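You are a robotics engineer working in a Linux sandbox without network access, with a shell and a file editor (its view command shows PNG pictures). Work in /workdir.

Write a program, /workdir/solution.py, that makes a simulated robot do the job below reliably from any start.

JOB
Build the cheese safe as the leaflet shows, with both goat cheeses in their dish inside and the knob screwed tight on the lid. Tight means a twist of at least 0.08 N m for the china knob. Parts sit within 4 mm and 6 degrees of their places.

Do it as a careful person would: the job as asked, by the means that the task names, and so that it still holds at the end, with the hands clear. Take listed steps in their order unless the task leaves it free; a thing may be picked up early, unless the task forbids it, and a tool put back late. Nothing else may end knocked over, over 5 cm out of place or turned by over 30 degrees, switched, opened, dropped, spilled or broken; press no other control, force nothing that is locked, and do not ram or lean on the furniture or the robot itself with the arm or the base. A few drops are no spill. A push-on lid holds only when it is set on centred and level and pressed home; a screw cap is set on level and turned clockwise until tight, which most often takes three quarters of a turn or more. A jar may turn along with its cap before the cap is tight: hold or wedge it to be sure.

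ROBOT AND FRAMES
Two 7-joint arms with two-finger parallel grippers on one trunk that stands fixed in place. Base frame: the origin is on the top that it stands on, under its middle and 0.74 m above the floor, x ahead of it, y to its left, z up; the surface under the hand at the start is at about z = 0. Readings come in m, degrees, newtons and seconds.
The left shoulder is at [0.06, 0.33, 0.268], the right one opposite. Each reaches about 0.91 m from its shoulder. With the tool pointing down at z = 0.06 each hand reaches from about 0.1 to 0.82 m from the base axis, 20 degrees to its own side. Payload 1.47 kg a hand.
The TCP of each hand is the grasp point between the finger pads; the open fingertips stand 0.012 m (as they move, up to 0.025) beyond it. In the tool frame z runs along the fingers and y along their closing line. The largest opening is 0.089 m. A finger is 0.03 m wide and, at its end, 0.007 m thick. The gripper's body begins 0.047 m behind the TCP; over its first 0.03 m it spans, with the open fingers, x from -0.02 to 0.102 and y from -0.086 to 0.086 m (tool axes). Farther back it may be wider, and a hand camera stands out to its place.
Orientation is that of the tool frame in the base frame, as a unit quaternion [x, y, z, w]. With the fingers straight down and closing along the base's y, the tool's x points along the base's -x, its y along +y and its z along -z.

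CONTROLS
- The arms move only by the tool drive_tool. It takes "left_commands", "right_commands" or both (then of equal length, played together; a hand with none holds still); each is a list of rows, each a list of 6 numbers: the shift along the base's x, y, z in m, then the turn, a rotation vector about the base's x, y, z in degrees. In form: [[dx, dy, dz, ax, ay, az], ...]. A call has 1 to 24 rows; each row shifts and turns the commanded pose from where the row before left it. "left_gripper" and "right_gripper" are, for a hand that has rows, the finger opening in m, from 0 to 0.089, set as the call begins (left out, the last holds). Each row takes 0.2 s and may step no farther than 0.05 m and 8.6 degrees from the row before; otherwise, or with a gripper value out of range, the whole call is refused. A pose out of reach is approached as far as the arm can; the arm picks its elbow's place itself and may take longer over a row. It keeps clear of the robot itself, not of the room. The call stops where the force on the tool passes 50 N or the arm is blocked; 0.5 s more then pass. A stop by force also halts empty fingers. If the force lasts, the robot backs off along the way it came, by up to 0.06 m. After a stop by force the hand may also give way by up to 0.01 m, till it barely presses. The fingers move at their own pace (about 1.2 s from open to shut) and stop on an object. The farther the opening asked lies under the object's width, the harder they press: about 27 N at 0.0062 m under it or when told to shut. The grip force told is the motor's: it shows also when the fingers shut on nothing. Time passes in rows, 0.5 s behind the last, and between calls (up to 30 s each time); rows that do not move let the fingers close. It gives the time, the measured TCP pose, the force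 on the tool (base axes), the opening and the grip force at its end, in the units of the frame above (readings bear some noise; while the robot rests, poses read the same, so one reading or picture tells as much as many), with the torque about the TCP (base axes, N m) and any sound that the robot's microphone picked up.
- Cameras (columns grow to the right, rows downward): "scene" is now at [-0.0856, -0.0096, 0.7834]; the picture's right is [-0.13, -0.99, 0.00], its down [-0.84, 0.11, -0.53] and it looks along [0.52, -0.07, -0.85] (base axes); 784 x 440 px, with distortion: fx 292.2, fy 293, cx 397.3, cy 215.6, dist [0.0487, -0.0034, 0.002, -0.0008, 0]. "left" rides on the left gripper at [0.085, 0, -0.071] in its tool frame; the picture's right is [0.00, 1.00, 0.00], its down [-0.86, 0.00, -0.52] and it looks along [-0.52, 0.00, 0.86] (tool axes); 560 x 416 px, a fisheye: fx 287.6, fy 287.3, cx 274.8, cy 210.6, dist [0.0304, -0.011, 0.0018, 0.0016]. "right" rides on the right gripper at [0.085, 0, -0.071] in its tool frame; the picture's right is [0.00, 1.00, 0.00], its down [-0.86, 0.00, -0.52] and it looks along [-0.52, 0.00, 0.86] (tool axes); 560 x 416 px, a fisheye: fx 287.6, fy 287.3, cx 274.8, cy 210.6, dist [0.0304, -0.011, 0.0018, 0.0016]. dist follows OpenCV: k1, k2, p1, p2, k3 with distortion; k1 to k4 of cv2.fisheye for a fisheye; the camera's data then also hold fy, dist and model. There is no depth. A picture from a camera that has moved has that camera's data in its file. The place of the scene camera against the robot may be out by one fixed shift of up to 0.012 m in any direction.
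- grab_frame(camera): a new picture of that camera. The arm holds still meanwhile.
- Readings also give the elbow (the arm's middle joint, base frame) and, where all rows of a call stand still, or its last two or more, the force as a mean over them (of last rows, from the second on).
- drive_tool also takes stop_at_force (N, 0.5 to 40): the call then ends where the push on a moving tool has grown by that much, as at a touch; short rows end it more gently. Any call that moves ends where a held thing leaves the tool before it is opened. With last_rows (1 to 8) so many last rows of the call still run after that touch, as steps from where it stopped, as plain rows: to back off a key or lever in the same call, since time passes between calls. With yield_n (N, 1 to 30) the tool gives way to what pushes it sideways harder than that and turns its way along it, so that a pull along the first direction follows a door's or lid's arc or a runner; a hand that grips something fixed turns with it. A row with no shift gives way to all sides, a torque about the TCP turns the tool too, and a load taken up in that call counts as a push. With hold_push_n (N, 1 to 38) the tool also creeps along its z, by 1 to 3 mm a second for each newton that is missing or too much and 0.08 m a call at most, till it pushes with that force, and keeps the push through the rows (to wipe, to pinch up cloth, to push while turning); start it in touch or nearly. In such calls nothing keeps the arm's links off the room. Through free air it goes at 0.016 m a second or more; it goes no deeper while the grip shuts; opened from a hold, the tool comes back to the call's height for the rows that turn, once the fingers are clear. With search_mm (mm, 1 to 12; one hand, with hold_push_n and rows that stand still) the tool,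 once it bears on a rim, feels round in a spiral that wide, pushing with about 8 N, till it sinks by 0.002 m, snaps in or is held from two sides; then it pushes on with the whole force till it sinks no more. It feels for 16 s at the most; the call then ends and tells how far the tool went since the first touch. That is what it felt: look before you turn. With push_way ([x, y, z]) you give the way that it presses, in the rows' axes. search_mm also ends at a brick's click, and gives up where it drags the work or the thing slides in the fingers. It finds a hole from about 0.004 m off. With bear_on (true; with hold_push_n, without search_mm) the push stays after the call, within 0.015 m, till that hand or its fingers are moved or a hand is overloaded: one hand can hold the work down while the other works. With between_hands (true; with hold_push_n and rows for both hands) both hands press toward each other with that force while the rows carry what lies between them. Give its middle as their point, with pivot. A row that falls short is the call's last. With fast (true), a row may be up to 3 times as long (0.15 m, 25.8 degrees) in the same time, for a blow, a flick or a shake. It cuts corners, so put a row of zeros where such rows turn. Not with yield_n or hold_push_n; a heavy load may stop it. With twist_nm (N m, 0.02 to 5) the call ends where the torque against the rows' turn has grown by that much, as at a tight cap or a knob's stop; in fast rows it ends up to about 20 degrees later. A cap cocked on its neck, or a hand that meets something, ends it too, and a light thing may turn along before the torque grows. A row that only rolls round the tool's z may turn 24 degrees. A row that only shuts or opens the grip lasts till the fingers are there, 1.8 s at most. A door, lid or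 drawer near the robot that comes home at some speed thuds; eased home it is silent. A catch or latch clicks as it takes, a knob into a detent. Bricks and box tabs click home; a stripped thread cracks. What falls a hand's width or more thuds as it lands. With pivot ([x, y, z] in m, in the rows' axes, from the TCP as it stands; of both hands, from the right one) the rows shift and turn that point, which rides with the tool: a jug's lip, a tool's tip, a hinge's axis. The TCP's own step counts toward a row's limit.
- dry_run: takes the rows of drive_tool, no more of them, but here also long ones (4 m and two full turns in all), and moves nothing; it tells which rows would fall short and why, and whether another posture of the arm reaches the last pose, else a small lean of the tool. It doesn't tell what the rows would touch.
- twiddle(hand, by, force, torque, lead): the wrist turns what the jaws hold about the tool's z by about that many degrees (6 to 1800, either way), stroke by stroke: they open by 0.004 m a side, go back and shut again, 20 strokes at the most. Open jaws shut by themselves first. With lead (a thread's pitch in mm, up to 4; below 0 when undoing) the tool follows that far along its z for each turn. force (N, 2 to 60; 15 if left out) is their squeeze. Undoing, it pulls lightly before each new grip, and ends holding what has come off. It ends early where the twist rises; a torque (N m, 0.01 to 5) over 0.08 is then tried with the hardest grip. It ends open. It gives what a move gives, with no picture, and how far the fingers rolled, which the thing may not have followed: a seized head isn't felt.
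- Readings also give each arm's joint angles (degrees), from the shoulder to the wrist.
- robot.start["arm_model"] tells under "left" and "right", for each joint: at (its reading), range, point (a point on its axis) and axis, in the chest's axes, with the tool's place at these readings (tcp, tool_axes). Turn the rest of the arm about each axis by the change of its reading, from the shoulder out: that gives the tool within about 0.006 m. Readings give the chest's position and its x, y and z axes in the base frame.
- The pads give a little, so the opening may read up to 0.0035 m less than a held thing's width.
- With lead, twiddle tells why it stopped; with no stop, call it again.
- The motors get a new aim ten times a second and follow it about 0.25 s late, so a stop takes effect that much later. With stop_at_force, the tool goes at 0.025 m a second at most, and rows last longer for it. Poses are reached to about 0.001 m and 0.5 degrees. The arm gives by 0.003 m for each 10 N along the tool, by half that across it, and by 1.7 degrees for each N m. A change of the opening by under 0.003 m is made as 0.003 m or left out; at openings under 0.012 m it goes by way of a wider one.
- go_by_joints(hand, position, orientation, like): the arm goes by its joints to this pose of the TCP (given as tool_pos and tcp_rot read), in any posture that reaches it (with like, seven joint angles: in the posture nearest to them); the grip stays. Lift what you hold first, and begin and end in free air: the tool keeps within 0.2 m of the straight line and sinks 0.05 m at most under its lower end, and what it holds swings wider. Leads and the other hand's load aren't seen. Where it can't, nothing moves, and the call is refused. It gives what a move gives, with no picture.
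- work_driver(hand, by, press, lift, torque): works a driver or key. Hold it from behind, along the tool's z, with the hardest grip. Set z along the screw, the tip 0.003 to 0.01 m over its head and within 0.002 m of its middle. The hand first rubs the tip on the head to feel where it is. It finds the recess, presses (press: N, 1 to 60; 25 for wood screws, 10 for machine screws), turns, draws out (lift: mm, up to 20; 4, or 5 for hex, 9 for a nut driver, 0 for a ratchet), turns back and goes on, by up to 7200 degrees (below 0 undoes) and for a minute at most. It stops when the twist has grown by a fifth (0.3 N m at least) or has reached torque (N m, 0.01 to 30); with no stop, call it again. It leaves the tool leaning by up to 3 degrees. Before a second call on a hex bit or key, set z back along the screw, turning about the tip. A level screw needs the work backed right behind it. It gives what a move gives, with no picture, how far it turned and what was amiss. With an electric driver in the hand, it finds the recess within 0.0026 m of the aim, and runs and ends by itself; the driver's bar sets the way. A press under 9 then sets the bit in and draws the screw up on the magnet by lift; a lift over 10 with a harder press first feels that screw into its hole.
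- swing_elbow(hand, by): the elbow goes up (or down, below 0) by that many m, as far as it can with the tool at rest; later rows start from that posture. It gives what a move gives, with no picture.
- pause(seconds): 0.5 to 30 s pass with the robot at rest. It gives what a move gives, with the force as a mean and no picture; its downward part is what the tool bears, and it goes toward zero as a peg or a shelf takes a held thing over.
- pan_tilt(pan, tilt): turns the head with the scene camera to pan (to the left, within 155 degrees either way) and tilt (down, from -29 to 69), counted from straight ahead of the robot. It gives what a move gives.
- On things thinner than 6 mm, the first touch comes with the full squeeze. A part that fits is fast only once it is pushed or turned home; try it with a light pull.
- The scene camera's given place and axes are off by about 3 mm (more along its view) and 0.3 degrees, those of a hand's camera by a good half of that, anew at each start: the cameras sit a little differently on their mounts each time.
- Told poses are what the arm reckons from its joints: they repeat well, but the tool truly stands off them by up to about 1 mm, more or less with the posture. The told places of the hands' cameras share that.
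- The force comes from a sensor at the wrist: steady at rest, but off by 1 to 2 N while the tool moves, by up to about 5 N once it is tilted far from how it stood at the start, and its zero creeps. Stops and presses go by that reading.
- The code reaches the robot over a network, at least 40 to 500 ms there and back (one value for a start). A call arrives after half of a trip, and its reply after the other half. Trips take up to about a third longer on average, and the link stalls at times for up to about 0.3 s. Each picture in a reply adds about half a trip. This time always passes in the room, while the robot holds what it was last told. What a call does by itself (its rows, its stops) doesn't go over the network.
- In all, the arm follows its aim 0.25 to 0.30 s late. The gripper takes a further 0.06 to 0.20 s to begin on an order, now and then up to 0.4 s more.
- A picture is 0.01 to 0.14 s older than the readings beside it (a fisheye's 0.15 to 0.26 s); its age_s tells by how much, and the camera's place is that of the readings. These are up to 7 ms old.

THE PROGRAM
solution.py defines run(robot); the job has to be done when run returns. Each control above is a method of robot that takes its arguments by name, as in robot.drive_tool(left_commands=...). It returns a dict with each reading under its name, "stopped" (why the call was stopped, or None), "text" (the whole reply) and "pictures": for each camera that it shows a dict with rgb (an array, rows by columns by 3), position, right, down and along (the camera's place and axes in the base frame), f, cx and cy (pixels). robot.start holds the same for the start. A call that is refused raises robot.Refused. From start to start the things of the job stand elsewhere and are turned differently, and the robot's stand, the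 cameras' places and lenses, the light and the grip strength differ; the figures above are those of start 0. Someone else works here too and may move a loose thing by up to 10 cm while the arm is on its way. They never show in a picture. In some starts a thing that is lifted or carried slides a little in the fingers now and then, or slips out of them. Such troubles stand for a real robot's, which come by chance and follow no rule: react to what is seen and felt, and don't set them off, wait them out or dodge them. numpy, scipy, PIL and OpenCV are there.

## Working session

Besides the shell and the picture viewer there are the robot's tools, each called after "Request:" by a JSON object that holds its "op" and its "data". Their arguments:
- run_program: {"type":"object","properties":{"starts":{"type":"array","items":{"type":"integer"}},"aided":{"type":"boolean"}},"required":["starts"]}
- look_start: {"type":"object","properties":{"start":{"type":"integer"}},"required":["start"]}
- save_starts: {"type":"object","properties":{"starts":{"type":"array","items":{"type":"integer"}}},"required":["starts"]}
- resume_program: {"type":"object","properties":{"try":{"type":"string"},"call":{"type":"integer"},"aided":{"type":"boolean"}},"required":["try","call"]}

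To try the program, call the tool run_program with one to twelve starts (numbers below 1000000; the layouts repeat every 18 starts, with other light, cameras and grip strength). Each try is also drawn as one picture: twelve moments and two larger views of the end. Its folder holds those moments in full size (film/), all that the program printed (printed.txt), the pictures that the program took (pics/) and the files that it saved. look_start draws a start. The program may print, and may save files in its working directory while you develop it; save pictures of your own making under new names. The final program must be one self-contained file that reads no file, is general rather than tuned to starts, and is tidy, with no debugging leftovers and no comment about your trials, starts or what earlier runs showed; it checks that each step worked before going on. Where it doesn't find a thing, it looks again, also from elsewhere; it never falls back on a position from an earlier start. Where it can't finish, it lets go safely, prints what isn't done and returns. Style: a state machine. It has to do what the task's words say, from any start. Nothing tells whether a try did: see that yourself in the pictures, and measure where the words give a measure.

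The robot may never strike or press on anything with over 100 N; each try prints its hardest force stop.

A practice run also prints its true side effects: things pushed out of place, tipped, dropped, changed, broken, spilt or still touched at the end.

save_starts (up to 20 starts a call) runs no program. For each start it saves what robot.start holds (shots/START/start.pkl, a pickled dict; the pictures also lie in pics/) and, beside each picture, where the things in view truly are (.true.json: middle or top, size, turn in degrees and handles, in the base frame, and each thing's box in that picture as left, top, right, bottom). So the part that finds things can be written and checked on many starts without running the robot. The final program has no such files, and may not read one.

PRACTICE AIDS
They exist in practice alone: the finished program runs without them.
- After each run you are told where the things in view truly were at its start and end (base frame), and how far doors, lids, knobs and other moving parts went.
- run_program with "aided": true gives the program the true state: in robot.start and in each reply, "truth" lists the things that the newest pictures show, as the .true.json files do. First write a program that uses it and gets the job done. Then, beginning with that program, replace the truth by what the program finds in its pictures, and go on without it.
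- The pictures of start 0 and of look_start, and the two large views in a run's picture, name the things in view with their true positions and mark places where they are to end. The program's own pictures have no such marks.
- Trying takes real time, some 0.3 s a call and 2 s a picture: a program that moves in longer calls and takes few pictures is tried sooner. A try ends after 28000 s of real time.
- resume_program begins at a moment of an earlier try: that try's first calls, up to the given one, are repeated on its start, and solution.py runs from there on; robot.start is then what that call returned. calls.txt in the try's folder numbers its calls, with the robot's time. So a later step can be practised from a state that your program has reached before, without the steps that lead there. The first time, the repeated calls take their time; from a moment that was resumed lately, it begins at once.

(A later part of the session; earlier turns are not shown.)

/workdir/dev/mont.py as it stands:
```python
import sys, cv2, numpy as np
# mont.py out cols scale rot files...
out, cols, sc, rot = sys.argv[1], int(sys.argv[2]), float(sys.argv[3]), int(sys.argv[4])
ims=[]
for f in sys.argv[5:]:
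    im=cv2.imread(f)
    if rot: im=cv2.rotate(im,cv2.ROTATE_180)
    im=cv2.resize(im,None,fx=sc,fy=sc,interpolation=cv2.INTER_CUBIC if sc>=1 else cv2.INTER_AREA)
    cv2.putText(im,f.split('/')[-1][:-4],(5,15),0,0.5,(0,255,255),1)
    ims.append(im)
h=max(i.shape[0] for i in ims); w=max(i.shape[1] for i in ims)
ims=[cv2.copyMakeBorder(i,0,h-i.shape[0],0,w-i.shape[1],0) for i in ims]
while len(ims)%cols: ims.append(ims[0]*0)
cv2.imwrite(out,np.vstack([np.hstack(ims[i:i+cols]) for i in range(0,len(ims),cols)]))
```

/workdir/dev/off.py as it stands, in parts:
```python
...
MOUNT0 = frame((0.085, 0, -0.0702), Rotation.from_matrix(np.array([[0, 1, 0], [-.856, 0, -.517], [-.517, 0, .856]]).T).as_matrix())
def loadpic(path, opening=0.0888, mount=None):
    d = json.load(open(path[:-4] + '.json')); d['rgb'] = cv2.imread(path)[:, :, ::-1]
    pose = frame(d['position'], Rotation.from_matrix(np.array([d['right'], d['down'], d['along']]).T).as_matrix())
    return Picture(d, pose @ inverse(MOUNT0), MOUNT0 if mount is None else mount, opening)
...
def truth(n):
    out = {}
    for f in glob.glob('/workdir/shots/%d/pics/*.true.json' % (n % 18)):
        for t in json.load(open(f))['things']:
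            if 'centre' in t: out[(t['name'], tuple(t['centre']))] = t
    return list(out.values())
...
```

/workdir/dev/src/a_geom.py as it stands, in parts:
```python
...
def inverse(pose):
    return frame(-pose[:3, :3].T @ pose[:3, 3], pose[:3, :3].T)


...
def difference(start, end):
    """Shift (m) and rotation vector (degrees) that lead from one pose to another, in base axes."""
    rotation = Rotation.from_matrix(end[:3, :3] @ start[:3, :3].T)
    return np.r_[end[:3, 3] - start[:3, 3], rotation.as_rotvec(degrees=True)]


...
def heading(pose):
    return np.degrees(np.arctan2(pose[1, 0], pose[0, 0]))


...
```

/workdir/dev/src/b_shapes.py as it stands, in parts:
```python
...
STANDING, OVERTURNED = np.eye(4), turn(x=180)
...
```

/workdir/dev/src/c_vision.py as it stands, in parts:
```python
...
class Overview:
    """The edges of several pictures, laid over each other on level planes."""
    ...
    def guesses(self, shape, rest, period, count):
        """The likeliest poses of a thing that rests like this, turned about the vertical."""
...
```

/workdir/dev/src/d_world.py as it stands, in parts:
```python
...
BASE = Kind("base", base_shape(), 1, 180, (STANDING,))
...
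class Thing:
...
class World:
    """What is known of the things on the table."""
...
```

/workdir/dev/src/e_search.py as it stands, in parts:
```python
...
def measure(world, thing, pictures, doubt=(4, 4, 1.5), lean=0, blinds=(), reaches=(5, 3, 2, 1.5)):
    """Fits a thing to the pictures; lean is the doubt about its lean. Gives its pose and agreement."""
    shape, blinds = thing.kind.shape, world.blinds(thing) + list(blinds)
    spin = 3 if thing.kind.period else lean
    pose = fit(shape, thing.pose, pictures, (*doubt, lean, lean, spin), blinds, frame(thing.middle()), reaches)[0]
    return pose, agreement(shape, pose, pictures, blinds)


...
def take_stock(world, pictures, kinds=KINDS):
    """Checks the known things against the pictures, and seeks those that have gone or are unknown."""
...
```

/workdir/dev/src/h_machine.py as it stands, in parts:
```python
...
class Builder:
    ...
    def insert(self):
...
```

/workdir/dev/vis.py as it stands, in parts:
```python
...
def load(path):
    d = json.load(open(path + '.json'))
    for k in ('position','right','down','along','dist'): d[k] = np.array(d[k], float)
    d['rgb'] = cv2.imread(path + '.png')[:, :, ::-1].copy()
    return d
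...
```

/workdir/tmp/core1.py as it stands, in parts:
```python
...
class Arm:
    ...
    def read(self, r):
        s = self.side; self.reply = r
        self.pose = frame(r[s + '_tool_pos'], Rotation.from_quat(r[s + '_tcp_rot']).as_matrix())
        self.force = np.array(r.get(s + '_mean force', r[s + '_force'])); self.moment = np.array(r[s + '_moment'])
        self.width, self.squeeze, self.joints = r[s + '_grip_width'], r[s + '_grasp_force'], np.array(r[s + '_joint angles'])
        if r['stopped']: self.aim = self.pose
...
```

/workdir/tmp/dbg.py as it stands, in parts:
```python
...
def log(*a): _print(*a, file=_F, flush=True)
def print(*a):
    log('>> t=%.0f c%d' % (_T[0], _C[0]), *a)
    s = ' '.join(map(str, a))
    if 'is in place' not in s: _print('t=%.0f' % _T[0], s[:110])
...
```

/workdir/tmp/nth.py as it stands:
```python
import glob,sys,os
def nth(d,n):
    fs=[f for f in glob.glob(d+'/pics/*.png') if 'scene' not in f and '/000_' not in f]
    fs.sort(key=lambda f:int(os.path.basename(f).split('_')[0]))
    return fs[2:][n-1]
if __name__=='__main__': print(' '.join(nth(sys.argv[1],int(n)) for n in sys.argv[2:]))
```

View /workdir/tmp/m.png

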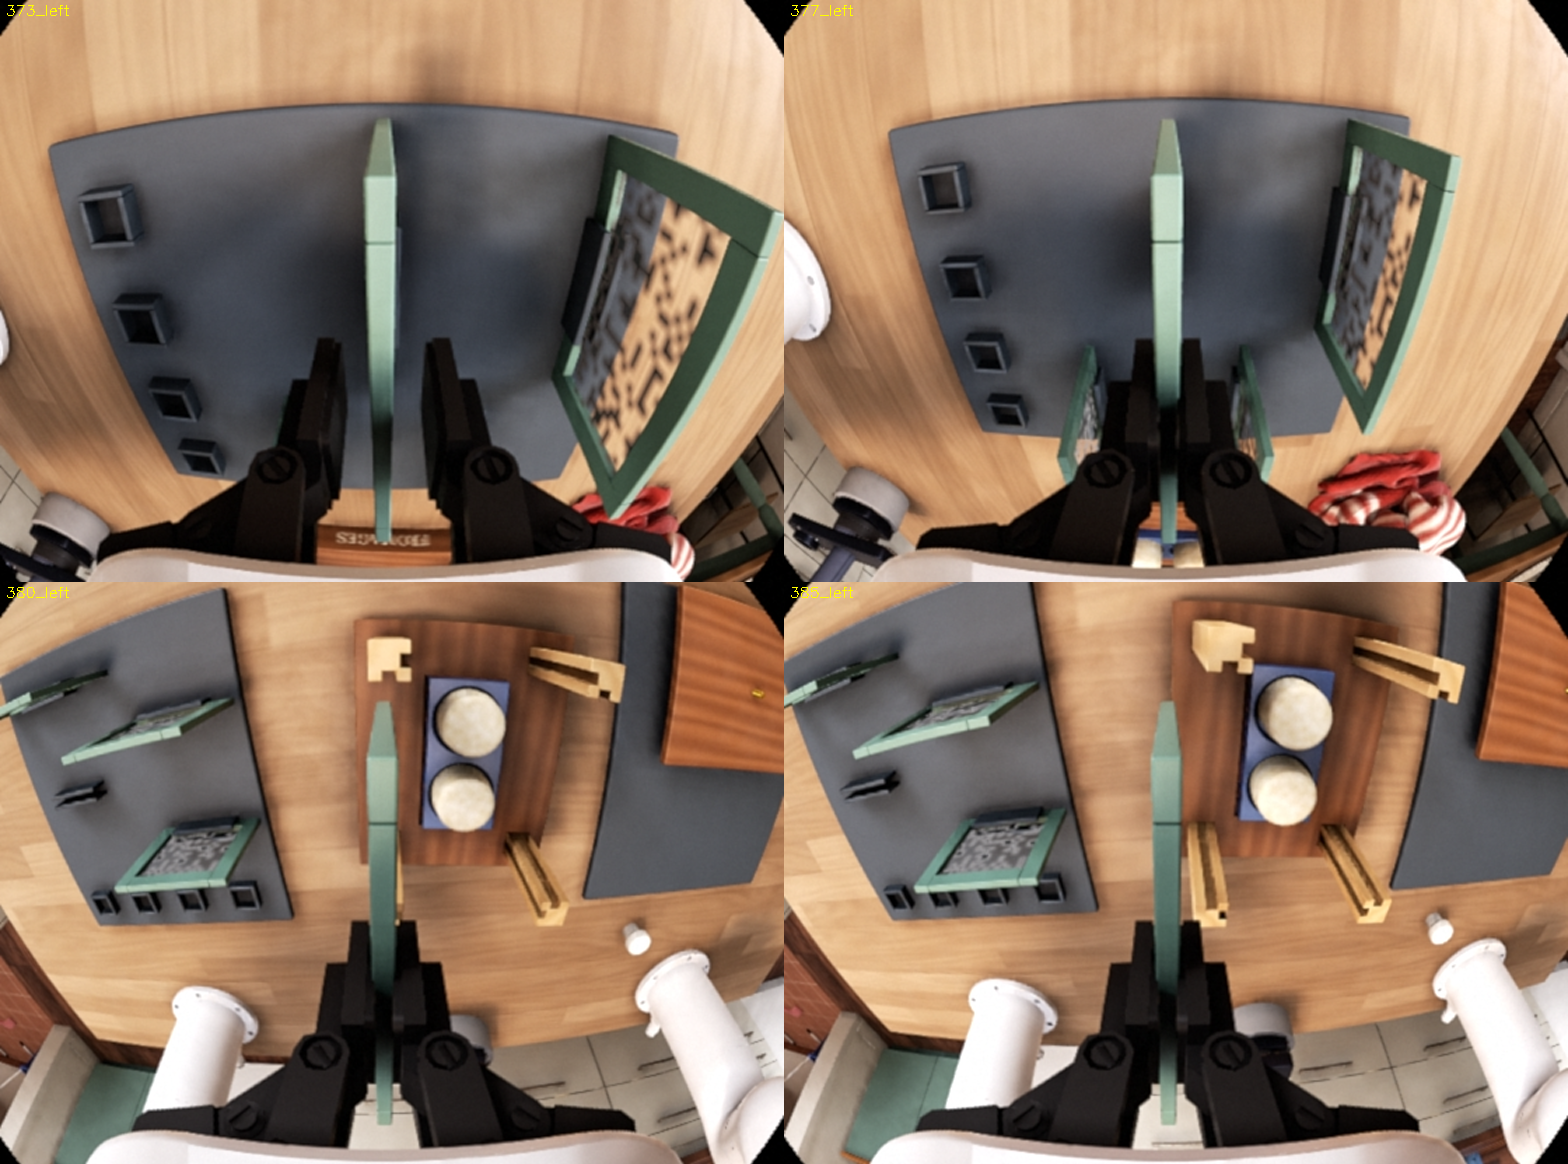

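```bash
cd /workdir && python3 dev/mont.py tmp/m.png 2 1.4 0 $(python3 tmp/nth.py runs/024_start54 51 52) $(python3 tmp/nth.py runs/024_start38 110 113)
```

```text
(no output)
```

View /workdir/tmp/m.png

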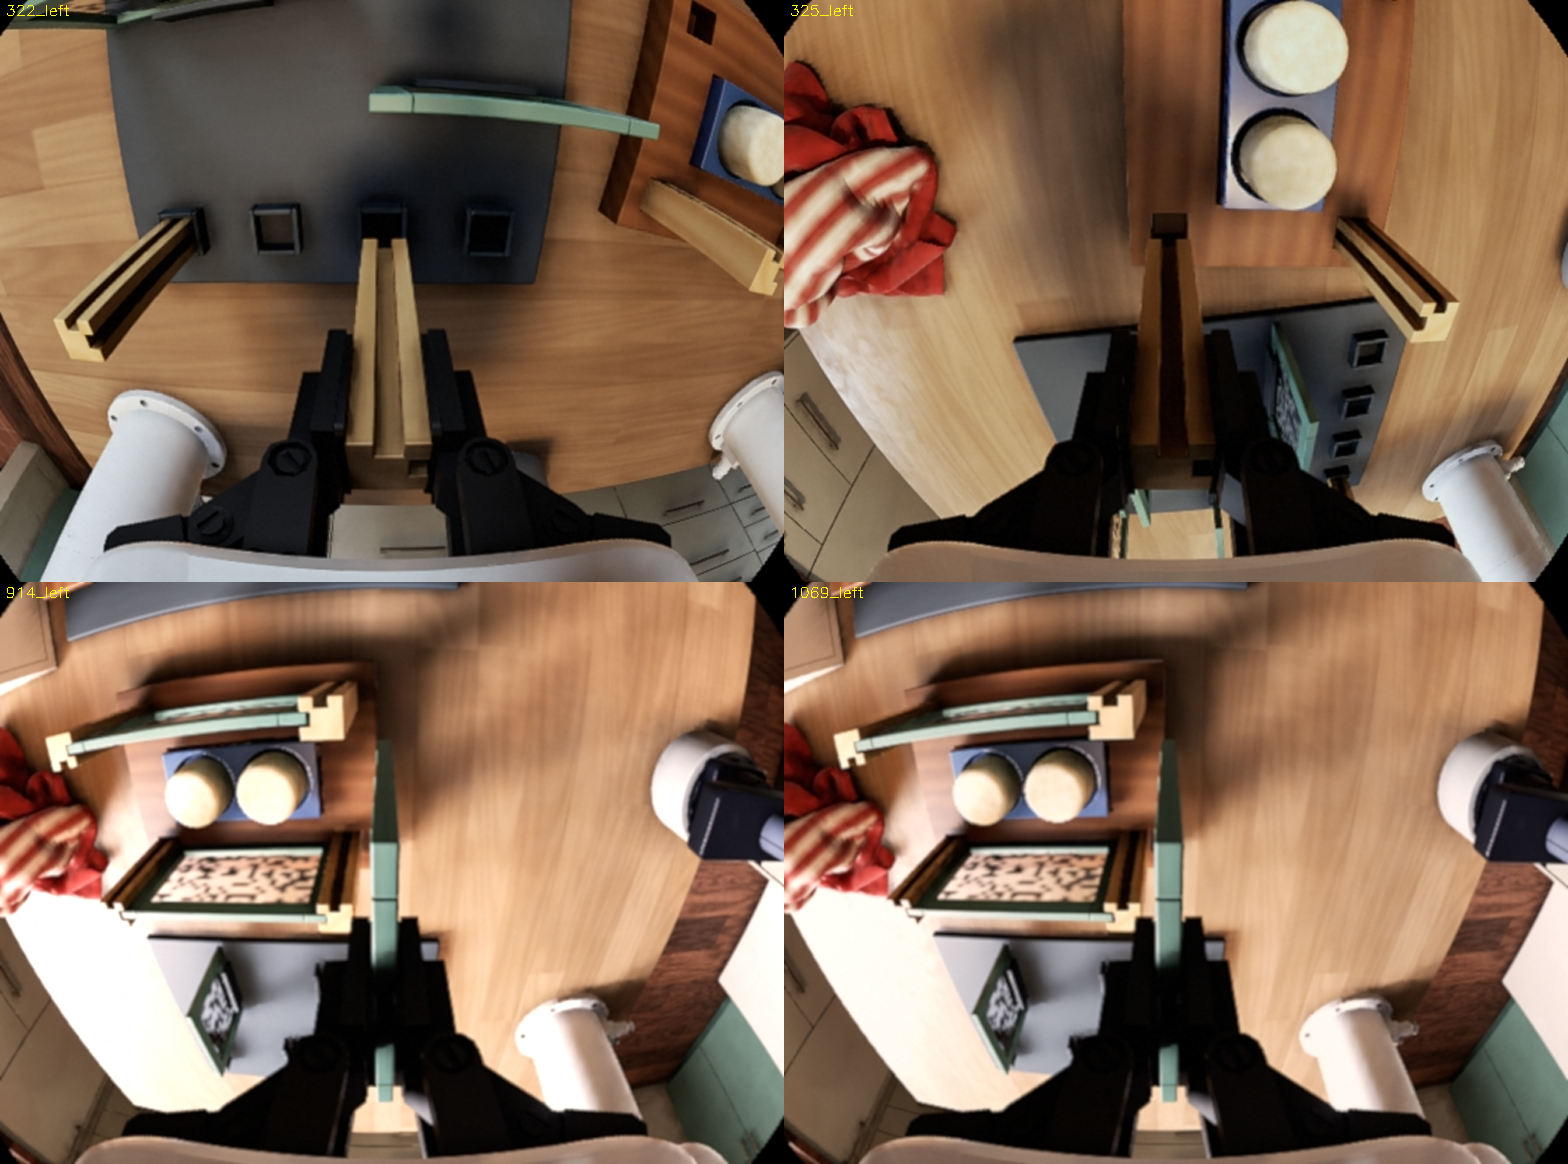

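```bash
cd /workdir && ls runs | tr '\n' ' '; echo; grep -l "left the tool" runs/*/printed.txt runs/*/log.txt runs/*/calls.txt 2>/dev/null; for f in $(grep -l "left the tool" runs/*/printed.txt runs/*/log.txt); do echo "== $f"; grep -B4 -m2 "left the tool" $f | cut -c1-200; done
```

```text
002_start1 003_start1 004_start1 005_start4 006_start2 007_start2 008_start2 009_start0 010_start19 010_start20 010_start21 010_start22 010_start23 010_start24 011_start0 012_start0 013_start3 014_start3 015_start25 015_start26 015_start27 015_start28 015_start29 015_start30 015_start31 015_start32 015_start33 015_start34 015_start35 015_start36 016_start0 017_start12 017_start3 018_start11 018_start16 019_start0 020_start0 021_start0 022_start16 023_start16 024_start38 024_start39 024_start47 024_start54 
runs/008_start2/printed.txt
runs/018_start11/printed.txt
runs/018_start16/printed.txt
== runs/008_start2/printed.txt
held-goal [ 0.07 -0.14  2.29] [-0.21 -0.12  0.27]
down p [466.7 -52.1 109. ] F [-0.64  0.29  2.33] M [ 0.03 -0.03  0.  ] w 0.0199 28.0 t 170.5 []
down p [466.8 -52.3 109. ] F [-1.6   1.03  6.06] M [ 0.13  0.01 -0.01] w 0.0199 27.8 t 171.9 []
down end p [466.8 -52.3 109. ] F [-1.6   1.03  6.06] M [ 0.13  0.01 -0.01] w 0.0199 27.8 t 171.9 []
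  stopped: stopped in row 8 (left hand): the held thing left the tool; the commanded pose is now the measured one
== runs/018_start11/printed.txt
   see short panel #113 0.66 [-1.8 -0.5 -0.1 -0.2]
   see short panel #114 0.59 [-0.2  1.8 -0.1  0.3]
   see short panel #115 0.55 [-0.  -0.6 -0.3  0. ]
   load #116 0.59 [-0.7  0.2  0.2  0.  -0.   0. ] w 5.8 F 27.3
   ! 1430.8 stopped in row 11 (left hand): the held thing left the tool; the commanded pose is now the measured one ['heard: thud']
CARRY: stopped in row 11 (left hand): the held thing left the tool; the commanded pose is now the measured one
== runs/018_start16/printed.txt
   see dish #13 0.80 [-0.1 -0.4 -1.   0.1]
   see dish #14 0.74 [-0.1 -0.9 -0.3  0. ]
   see dish #15 0.67 [0.1 0.  0.1 0. ]
   load #16 0.64 [-1.5  1.  -0.5 -0.1  0.3 -0.1] w 55.9 F 27.6
   ! 158.5 stopped in row 4 (right hand): the held thing left the tool; the commanded pose is now the measured one []
CARRY: stopped in row 4 (right hand): the held thing left the tool; the commanded pose is now the measured one
```

```bash
cd /workdir && for r in 024_start38 024_start47 024_start54; do echo == $r; grep -h "^JOB\|feel\|is in place" runs/$r/log.txt | awk '/^JOB/{name=$5" "$6; n=0} /feel/{n++; last=$0} /is in place/{print name, n, last}' | cut -c1-100; done; sed -n '/lid is in place/,$p' runs/024_start47/log.txt | cut -c1-250 | head -14; head -12 runs/024_start39/log.txt | cut -c1-420
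```

```text
== 024_start38
dish [ 1    feel r0 touch [-0.2  0.1 -0.5 -0.1  0.3 -0.1] F [ 0.3 -0.4  2.3] lim -0.2 t 176.5
cheese [ 1    feel r0 touch [-0.4  0.1 -0.4 -0.1 -0.4  0.1] F [0.8 0.3 0.6] lim 0.5 t 226.0
cheese [ 1    feel r0 touch [ 0.4 -0.1  0.4 -0.1 -0.2  0.3] F [-0.3  0.1  1.3] lim 0.9 t 278.2
post [273.7 9    feel r2 touch [-1.  -0.4  0.4 -0.1  0.2 -0.1] F [1.6 3.6 4.2] lim 3.7 t 553.3
post [274.6 8    feel r3 free [-1.5 -1.4 -3.5  0.2  0.1 -0.1] F [0.6 3.  2.8] lim 3.6 t 856.6
post [273.7 2    feel r0 touch [ 0.3  0.6  1.7  0.4 -0.3  0. ] F [-0.7  4.8  5.9] lim 3.2 t 918.4
post [274.3 4    feel r0 touch [ 0.5 -1.2  0.8 -0.1 -0.  -0.1] F [0.9 2.4 3.8] lim 3.7 t 990.6
long panel 3    feel r0 touch [ 0.6  0.7  1.2  0.3 -0.3 -0.2] F [-0.9  0.3  2.9] lim 2.8 t 1060.9
long panel 3    feel r0 free [-0.2  0.6 -5.4  0.2  0.1  0.4] F [-0.1  0.5  0.5] lim 3.0 t 1131.5
== 024_start47
dish [ 1    feel r0 touch [ 0.  -0.4  0.8  0.2  0.2  0.2] F [-1.6  0.   1. ] lim 0.0 t 177.6
cheese [ 1    feel r0 touch [-0.3 -0.1 -0.3  0.1  0.1  0.3] F [-1.  -0.7  2.3] lim 1.4 t 230.8
cheese [ 1    feel r0 touch [-0.3  0.3  0.3  0.1  0.2 -0.3] F [-0.6 -1.5  2.3] lim 1.5 t 284.7
post [274.9 2    feel r0 touch [-0.3 -0.3 -0.2 -0.3  0.2 -0.1] F [-0.9  0.6  3.2] lim 3.0 t 356.5
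post [274.8 2    feel r0 touch [-0.9 -0.  -3.2  0.1  0.2  0.2] F [-1.4  0.8  5.3] lim 3.5 t 420.9
post [274.8 2    feel r0 touch [-0.1  0.4 -0.1  0.3  0.4  0.2] F [-1.5  0.4  5.5] lim 3.4 t 481.9
post [274.8 2    feel r0 touch [ 0.2 -0.  -0.2  0.  -0.2 -0.2] F [-0.7 -1.1  4.7] lim 4.0 t 545.8
long panel 11    feel r1 touch [-0.7 -0.2  0.7  0.1  0.1  0.1] F [-1.2 -0.7  3.9] lim 3.8 t 1465.5
long panel 5    feel r1 touch [ 0.8  0.   1.2  0.  -0.1  0. ] F [-1.5  0.8  5.4] lim 3.7 t 1567.2
short panel 3    feel r0 touch [-0.1 -1.   0.4 -0.1 -0.1 -0. ] F [-2.   1.9  5.9] lim 3.5 t 1635.5
short panel 3    feel r0 touch [-0.9 -1.   1.5 -0.2  0.2 -0. ] F [-1.5 -0.9  4.6] lim 3.3 t 1704.2
lid [ 1    feel r0 touch [-0.4  0.2  1.4  0.1  0.1  0.3] F [ 0.1 -1.2 -0.4] lim -0.9 t 1766.3
== 024_start54
dish [ 1    feel r0 touch [-0.3  0.2  0.4  0.3  0.1 -0. ] F [0.2 0.6 2.9] lim 0.6 t 189.2
cheese [ 1    feel r0 touch [ 0.3 -0.1 -0.1  0.1  0.1  0.1] F [-0.7 -0.1  2.8] lim 1.9 t 250.0
cheese [ 1    feel r0 touch [ 0.5 -0.3  0.9  0.  -0.2 -0.2] F [-0.7 -0.2  2.9] lim 2.1 t 305.7
post [275.6 6    feel r0 touch [-1.1 -0.1  0.3 -0.1  0.   0.1] F [-1.6  2.   2.6] lim 2.4 t 417.6
post [275.4 2    feel r0 touch [0.1 0.  0.8 0.2 0.1 0.1] F [-0.9 -0.4  4.1] lim 3.9 t 499.9
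post [276.9 4    feel r0 touch [ 0.4 -2.   0.2 -0.1 -0.1  0.2] F [-1.7  0.5  4.4] lim 3.0 t 1292.9
post [275.6 2    feel r0 touch [ 0.   0.2  0.4  0.   0.1 -0. ] F [-1.2 -0.5  5.2] lim 3.0 t 1387.1
long panel 3    feel r0 touch [-0.1 -0.   0.2  0.2  0.  -0.1] F [-3.1  2.5  5.3] lim 3.6 t 1483.8
long panel 3    feel r0 touch [-0.3 -0.6  0.3 -0.2  0.2 -0.1] F [-1.9  1.8  4.2] lim 3.5 t 1561.3
short panel 3    feel r0 touch [ 0.9 -0.4  1.2 -0.  -0.4 -0. ] F [ 3.  -1.1  5.4] lim 4.1 t 1664.5
short panel 3    feel r0 touch [-0.1  0.6  1.  -0.3  0.1  0. ] F [ 1.8 -1.   5.4] lim 4.1 t 1738.6
lid [ 1    feel r0 touch [ 0.2  0.1  1.3  0.2 -0.1 -0.3] F [ 1.6 -0.1  0.5] lim -0.3 t 1794.3
knob [ 1    feel r0 touch [ 0.1 -0.5  0.1 -0.2 -0.1  0.1] F [-0.5  0.4  2.5] lim 0.9 t 1944.7
>> t=1770 c1233 The lid is in place.
   unreachable left 11 [553.5 -77.8  40.  167.8   0.    0. ] left hand would fall short: row 10, 11 (row 10: the arm would meet the other arm; short by 0.009 m and 1.0 degrees; no clear posture reaches the last pose from here; it d
   unreachable left 11 [553.5 -77.8  40.  197.8   0.    0. ] left hand would fall short: row 10, 11 (row 10: the arm would meet the other arm; short by 0.017 m and 2.0 degrees; no clear posture reaches the last pose from here; it d
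   unreachable left 11 [553.5 -77.8  40.  137.8   0.    0. ] left hand would fall short: row 10, 11 (row 10: the arm would meet the other arm; short by 0.009 m and 1.0 degrees; no clear posture reaches the last pose from here; it d
   unreachable left 11 [553.5 -77.8  40.  227.8   0.    0. ] left hand would fall short: row 10, 11 (row 10: the arm would meet the other arm; short by 0.025 m and 2.0 degrees; no clear posture reaches the last pose from here; it d
   unreachable left 11 [553.5 -77.8  40.  107.8   0.    0. ] left hand would fall short: row 10, 11 (row 10: the arm would meet the other arm; short by 0.009 m and 1.0 degrees; no clear posture reaches the last pose from here; it d
   unreachable left 11 [553.5 -77.8  40.  257.8   0.    0. ] left hand would fall short: row 10, 11 (row 10: the arm would meet the other arm; short by 0.012 m and 1.0 degrees; no clear posture reaches the last pose from here; it d
   unreachable left 11 [553.5 -77.8  40.   77.8   0.    0. ] left hand would fall short: row 10, 11 (row 10: the arm would meet the other arm; short by 0.009 m and 1.0 degrees; no clear posture reaches the last pose from here; it d
   unreachable left 11 [553.5 -77.8  40.  287.8   0.    0. ] left hand would fall short: row 10, 11 (row 10: the arm would meet the other arm; short by 0.009 m and 1.0 degrees; no clear posture reaches the last pose from here; it d
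   unreachable left 11 [553.5 -77.8  40.   47.8   0.    0. ] left hand would fall short: row 10, 11 (row 10: the arm would meet the other arm; short by 0.009 m and 1.0 degrees; no clear posture reaches the last pose from here; it d
   unreachable left 11 [553.5 -77.8  40.  317.8   0.    0. ] left hand would fall short: row 10, 11 (row 10: the arm would meet the other arm; short by 0.009 m and 1.0 degrees; no clear posture reaches the last pose from here; it d
   unreachable left 11 [553.5 -77.8  40.   17.8   0.    0. ] left hand would fall short: row 10, 11 (row 10: the arm would meet the other arm; short by 0.009 m and 1.0 degrees; no clear posture reaches the last pose from here; it d
   unreachable left 11 [553.5 -77.8  48.  167.8   0.    0. ] left hand would fall short: row 10, 11 (row 10: the arm would meet the other arm; short by 0.009 m and 1.0 degrees; no clear posture reaches the last pose from here; it d
   unreachable left 11 [553.5 -77.8  48.  197.8   0.    0. ] left hand would fall short: row 10, 11 (row 10: the arm would meet the other arm; short by 0.017 m and 2.0 degrees; no clear posture reaches the last pose from here; it d
SURVEY t=110 c39 #12 base [379  35  16] t0; board [391 350   3] t0; board [ 393 -238    7] t0; lid [ 470 -241   40] t0; dish [ 321 -143   22] t0; long  [506 405  56] t0; long  [406 405  56] t0; short [456 275  56] t0; short [351 274  57] t0; post [276 259  67] t0; post [276 380  67] t0; post [276 440  66] t0; post [276 320  67] t0; chees [ 174 -263   23] t11; chees [ 303 -239   32] t0; knob [172 -82  17] t0 placed []
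JOB t=144 c45 right dish [ 321.4 -143.4   21.7] tilt 0 -> place 0 [379.   34.8  24. ] pick [321.2  35.5  42.3 129.9   0.    0. ] put [484.7  48.8  52.6 166.5   0.    0. ]
   see dish #13 0.19 [-1.6 -0.8 -1.3  0.  -0.  -0.1]
>> t=155 c48 APPROACH: the dish is not where it was
SURVEY t=201 c68 #19 base [378  36  19] t0; board [391 350   4] t0; board [ 393 -236    5] t0; lid [ 470 -241   40] t0; dish [ 321 -143   22] t0; long  [506 404  56] t0; long  [406 404  57] t0; short [456 274  57] t0; short [351 275  57] t0; post [276 260  67] t0; post [276 380  67] t0; post [276 440  67] t0; post [276 320  67] t0; chees [ 174 -263   23] t11; chees [ 303 -239   32] t0; knob [172 -82  18] t0 placed []
JOB t=218 c75 right dish [ 321.5 -143.3   21.9] tilt 0 -> place 0 [378.   36.1  26.6] pick [321.3  35.5  42.5 130.    0.    0. ] put [484.9  49.   55.2 166.5   0.    0. ]
   see dish #20 0.18 [-2.1 -1.1 -1.5  0.  -0.  -0.3]
>> t=230 c78 APPROACH: the dish is not where it was
SURVEY t=275 c98 #26 base [378  37  19] t0; board [391 350   4] t0; board [ 393 -235    5] t0; lid [ 470 -241   40] t0; dish [ 321 -143   22] t0; long  [506 404  56] t0; long  [406 405  56] t0; short [456 275  56] t0; short [351 274  57] t0; post [276 260  67] t0; post [276 380  67] t0; post [276 439  67] t0; post [276 320  67] t0; chees [ 174 -263   24] t11; chees [ 303 -239   32] t0; knob [172 -82  17] t0 placed []
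JOB t=292 c105 right dish [ 321.4 -143.4   21.8] tilt 0 -> place 0 [377.7  36.5  26.8] pick [321.2  35.5  42.4 129.9   0.    0. ] put [485.1  49.1  55.4 166.6   0.    0. ]
   see dish #27 0.21 [-2.3 -0.7 -1.3  0.  -0.  -0.6]
>> t=304 c108 APPROACH: the dish is not where it was
```

```bash
cd /workdir && cat > tmp/t1.py <<'EOF'
exec(open('dev/off.py').read())
for d in sorted(glob.glob('runs/024_*')):
    m,things=pickle.load(open(d+'/world12.pkl','rb'))
    for side in m:
        dd=difference(np.eye(4),inverse(MOUNT0)@m[side]); print(d,side,np.r_[dd[:3]*1000,dd[3:]])
EOF
python3 tmp/t1.py; python3 dev/mont.py tmp/m.png 3 0.9 0 $(python3 tmp/nth.py runs/024_start39 1 2 3 4 5 6)
```

```text
runs/024_start38 right [-0.99  3.25 -2.42 -0.14  0.1   0.03]
runs/024_start38 left [-0.21  2.01  2.68  0.23  0.08  0.03]
runs/024_start39 right [ 3.83  1.28  0.95  0.09 -1.19  0.06]
runs/024_start39 left [ 0.2   3.82  0.59  0.13 -0.03 -0.09]
runs/024_start47 right [-1.01  0.1  -1.7  -0.32  0.05 -0.12]
runs/024_start47 left [ 1.57 -1.04 -1.66 -0.02 -0.23  0.09]
runs/024_start54 right [ 1.38  0.51  4.09 -0.29 -0.17 -0.07]
runs/024_start54 left [ 0.44  2.3   0.16 -0.17 -0.22  0.15]
```

View /workdir/tmp/m.png

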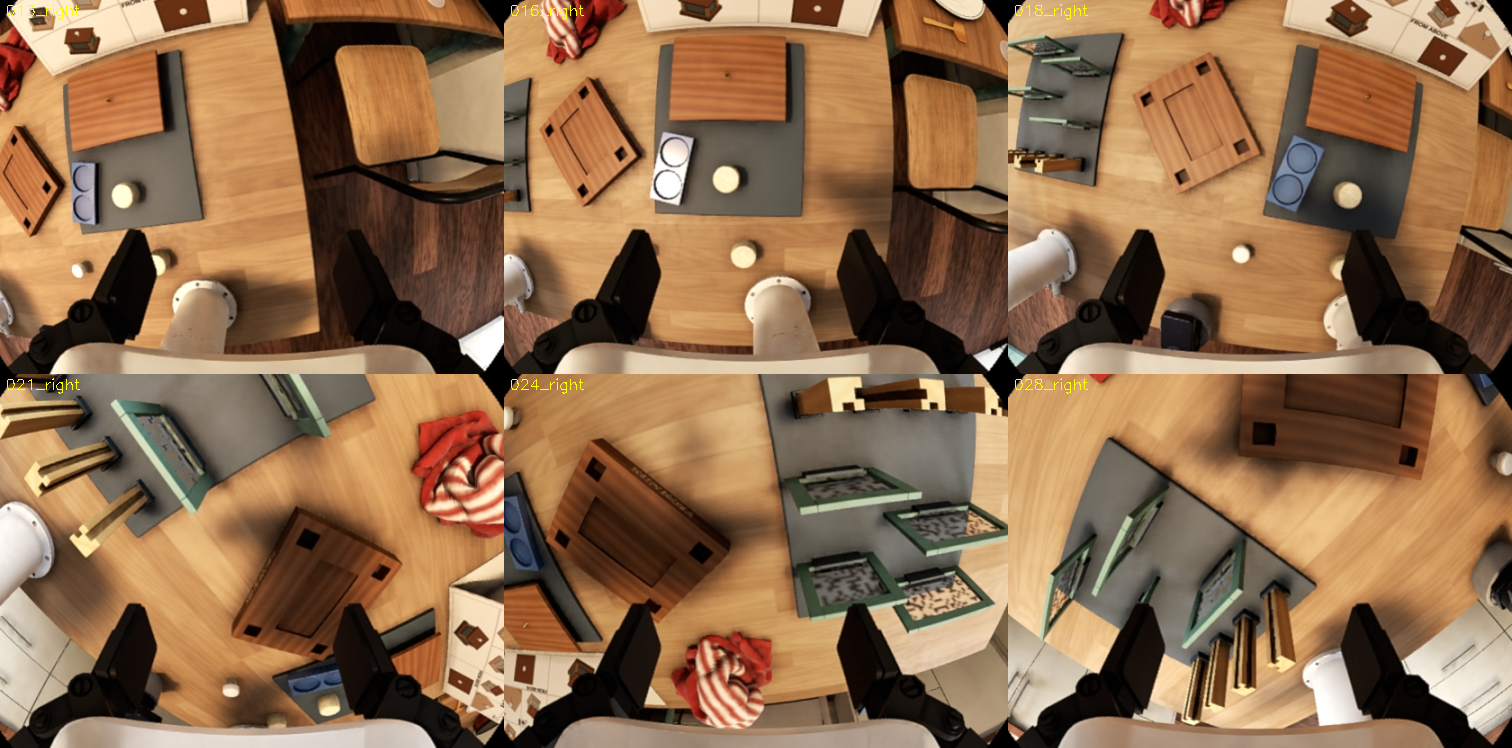

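```bash
cd /workdir && cat > tmp/t1.py <<'EOF'
exec(open('dev/off.py').read())
sys.path.insert(0,'tmp'); from nth import nth
pics=[loadpic(nth('runs/024_start39',n)) for n in range(1,13)]
for p in pics: print(p.tool[:3,3]*1000, heading(p.tool))
w=World(); ov=Overview(pics[:3])
for sc,pose in ov.guesses(BASE.shape,STANDING,180,7):
    th=Thing(BASE,pose); p,s=measure(w,th,pics[:3]); print('%.2f'%sc,pose[:3,3]*1000,heading(pose),'->',p[:3,3]*1000,heading(p),s)
take_stock(w,pics[:3],(BASE,)); print([(t.pose[:3,3]*1000,heading(t.pose)) for t in w.things])
print([t for t in truth(39) if 'base' in t['name']])
EOF
python3 tmp/t1.py
```

```text
[ 272.58 -451.39  341.2 ] -10.012665821636062
[ 282.44 -280.45  340.7 ] -0.5030737729155923
[283.42 -88.32 340.51] 9.625076516980064
[367.23 186.52 201.72] 58.6246626004478
[367.17 186.31 202.21] 168.87452511363142
[367.24 186.44 201.48] -51.00750756581967
[283.92 360.08 339.96] -0.08308024776067792
[283.31 170.16 339.22] -0.158198352415343
[235.62 -37.86 339.81] -15.194863373446251
[381.96  33.91 199.83] -42.855430927277204
[381.51  33.35 199.61] 67.15238813173376
[381.4   33.67 199.7 ] -152.5847553757382
0.76 [378.  34.   0.] 35.25773195876289 -> [379.05  36.39  -5.15] 35.49938927407133 0.8371511540050596
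0.55 [ 490. -244.    0.] 87.21649484536083 -> [ 488.24 -243.47    1.66] 88.5707975049842 0.26170138435232515
0.55 [ 472. -246.    0.] 87.21649484536083 -> [ 475.97 -245.95   -3.04] 87.15425506421043 0.15934408291386404
0.51 [370.  20.   0.] 35.25773195876289 -> [368.57  28.83  -5.04] 35.47837079640794 0.5313008683335906
0.49 [390.  22.   0.] 29.690721649484537 -> [387.35  21.91  -1.95] 34.08907308831292 0.28644835387966194
0.47 [ 472. -274.    0.] 85.36082474226805 -> [ 476.18 -274.86   -8.48] 87.23091417939314 0.17742186834179569
0.46 [ 486. -260.    0.] 83.50515463917526 -> [ 484.78 -258.16    2.79] 85.79582889012744 0.1465366453957779
[(array([368.06, 186.36, 138.19]), np.float64(0.07717467664864017))]
[{'name': 'cheese safe base', 'centre': [0.379, 0.034, 0.013], 'size': [0.196, 0.156, 0.026], 'yaw': 35.0, 'tilt': 0, 'foot_top_z': [0.0, 0.026], 'box': [45, 38, 198, 203]}]
```

```bash
cd /workdir
cat > tmp/loads.py <<'EOF'
# dataset of in-hand pictures: (run, look, side, kind, job index, index in job)
import re,glob,sys
sys.path.insert(0,'/workdir/tmp'); from nth import nth
def loads(pattern='/workdir/runs/024_*'):
    out=[]
    for d in sorted(glob.glob(pattern)):
        job=0
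        for l in open(d+'/log.txt'):
            m=re.match(r'JOB t=\d+ c\d+ (\w+) ([a-z ]+) \[',l)
            if m: side,kind=m.groups(); job+=1; k=0
            m=re.match(r'   load #(\d+) .* w ([\d.]+)',l)
            if m: out.append((d,int(m.group(1)),side,kind,job,k,float(m.group(2)))); k+=1
    return out
EOF
cat > tmp/t1.py <<'EOF'
exec(open('dev/off.py').read()); exec(open('tmp/loads.py').read())
L=[x for x in loads() if 'panel' in x[3]]
print(len(L))
seen=set(); cols=[]
for d,n,side,kind,job,k,w in L:
    if (d,job,k) in seen or k>2 or (d.endswith('38') and job>15) or (d.endswith('47') and 9<job<14): continue
    im=cv2.imread(nth(d,n)); j=json.load(open(nth(d,n)[:-4]+'.json'))
    c=int(j['cx']); s=im[50:405,c-24:c+24].copy(); cv2.putText(s,'%d'%n,(2,12),0,0.4,(0,255,255),1); cols.append(s)
print(len(cols)); cols=cols[:44]
while len(cols)%2: cols.append(cols[0]*0)
h=len(cols)//2
cv2.imwrite('tmp/m.png',cv2.resize(np.vstack([np.hstack(cols[:h]),np.hstack(cols[h:])]),None,fx=1.5,fy=1.5,interpolation=cv2.INTER_CUBIC))
EOF
python3 tmp/t1.py
```

```text
257
45
```

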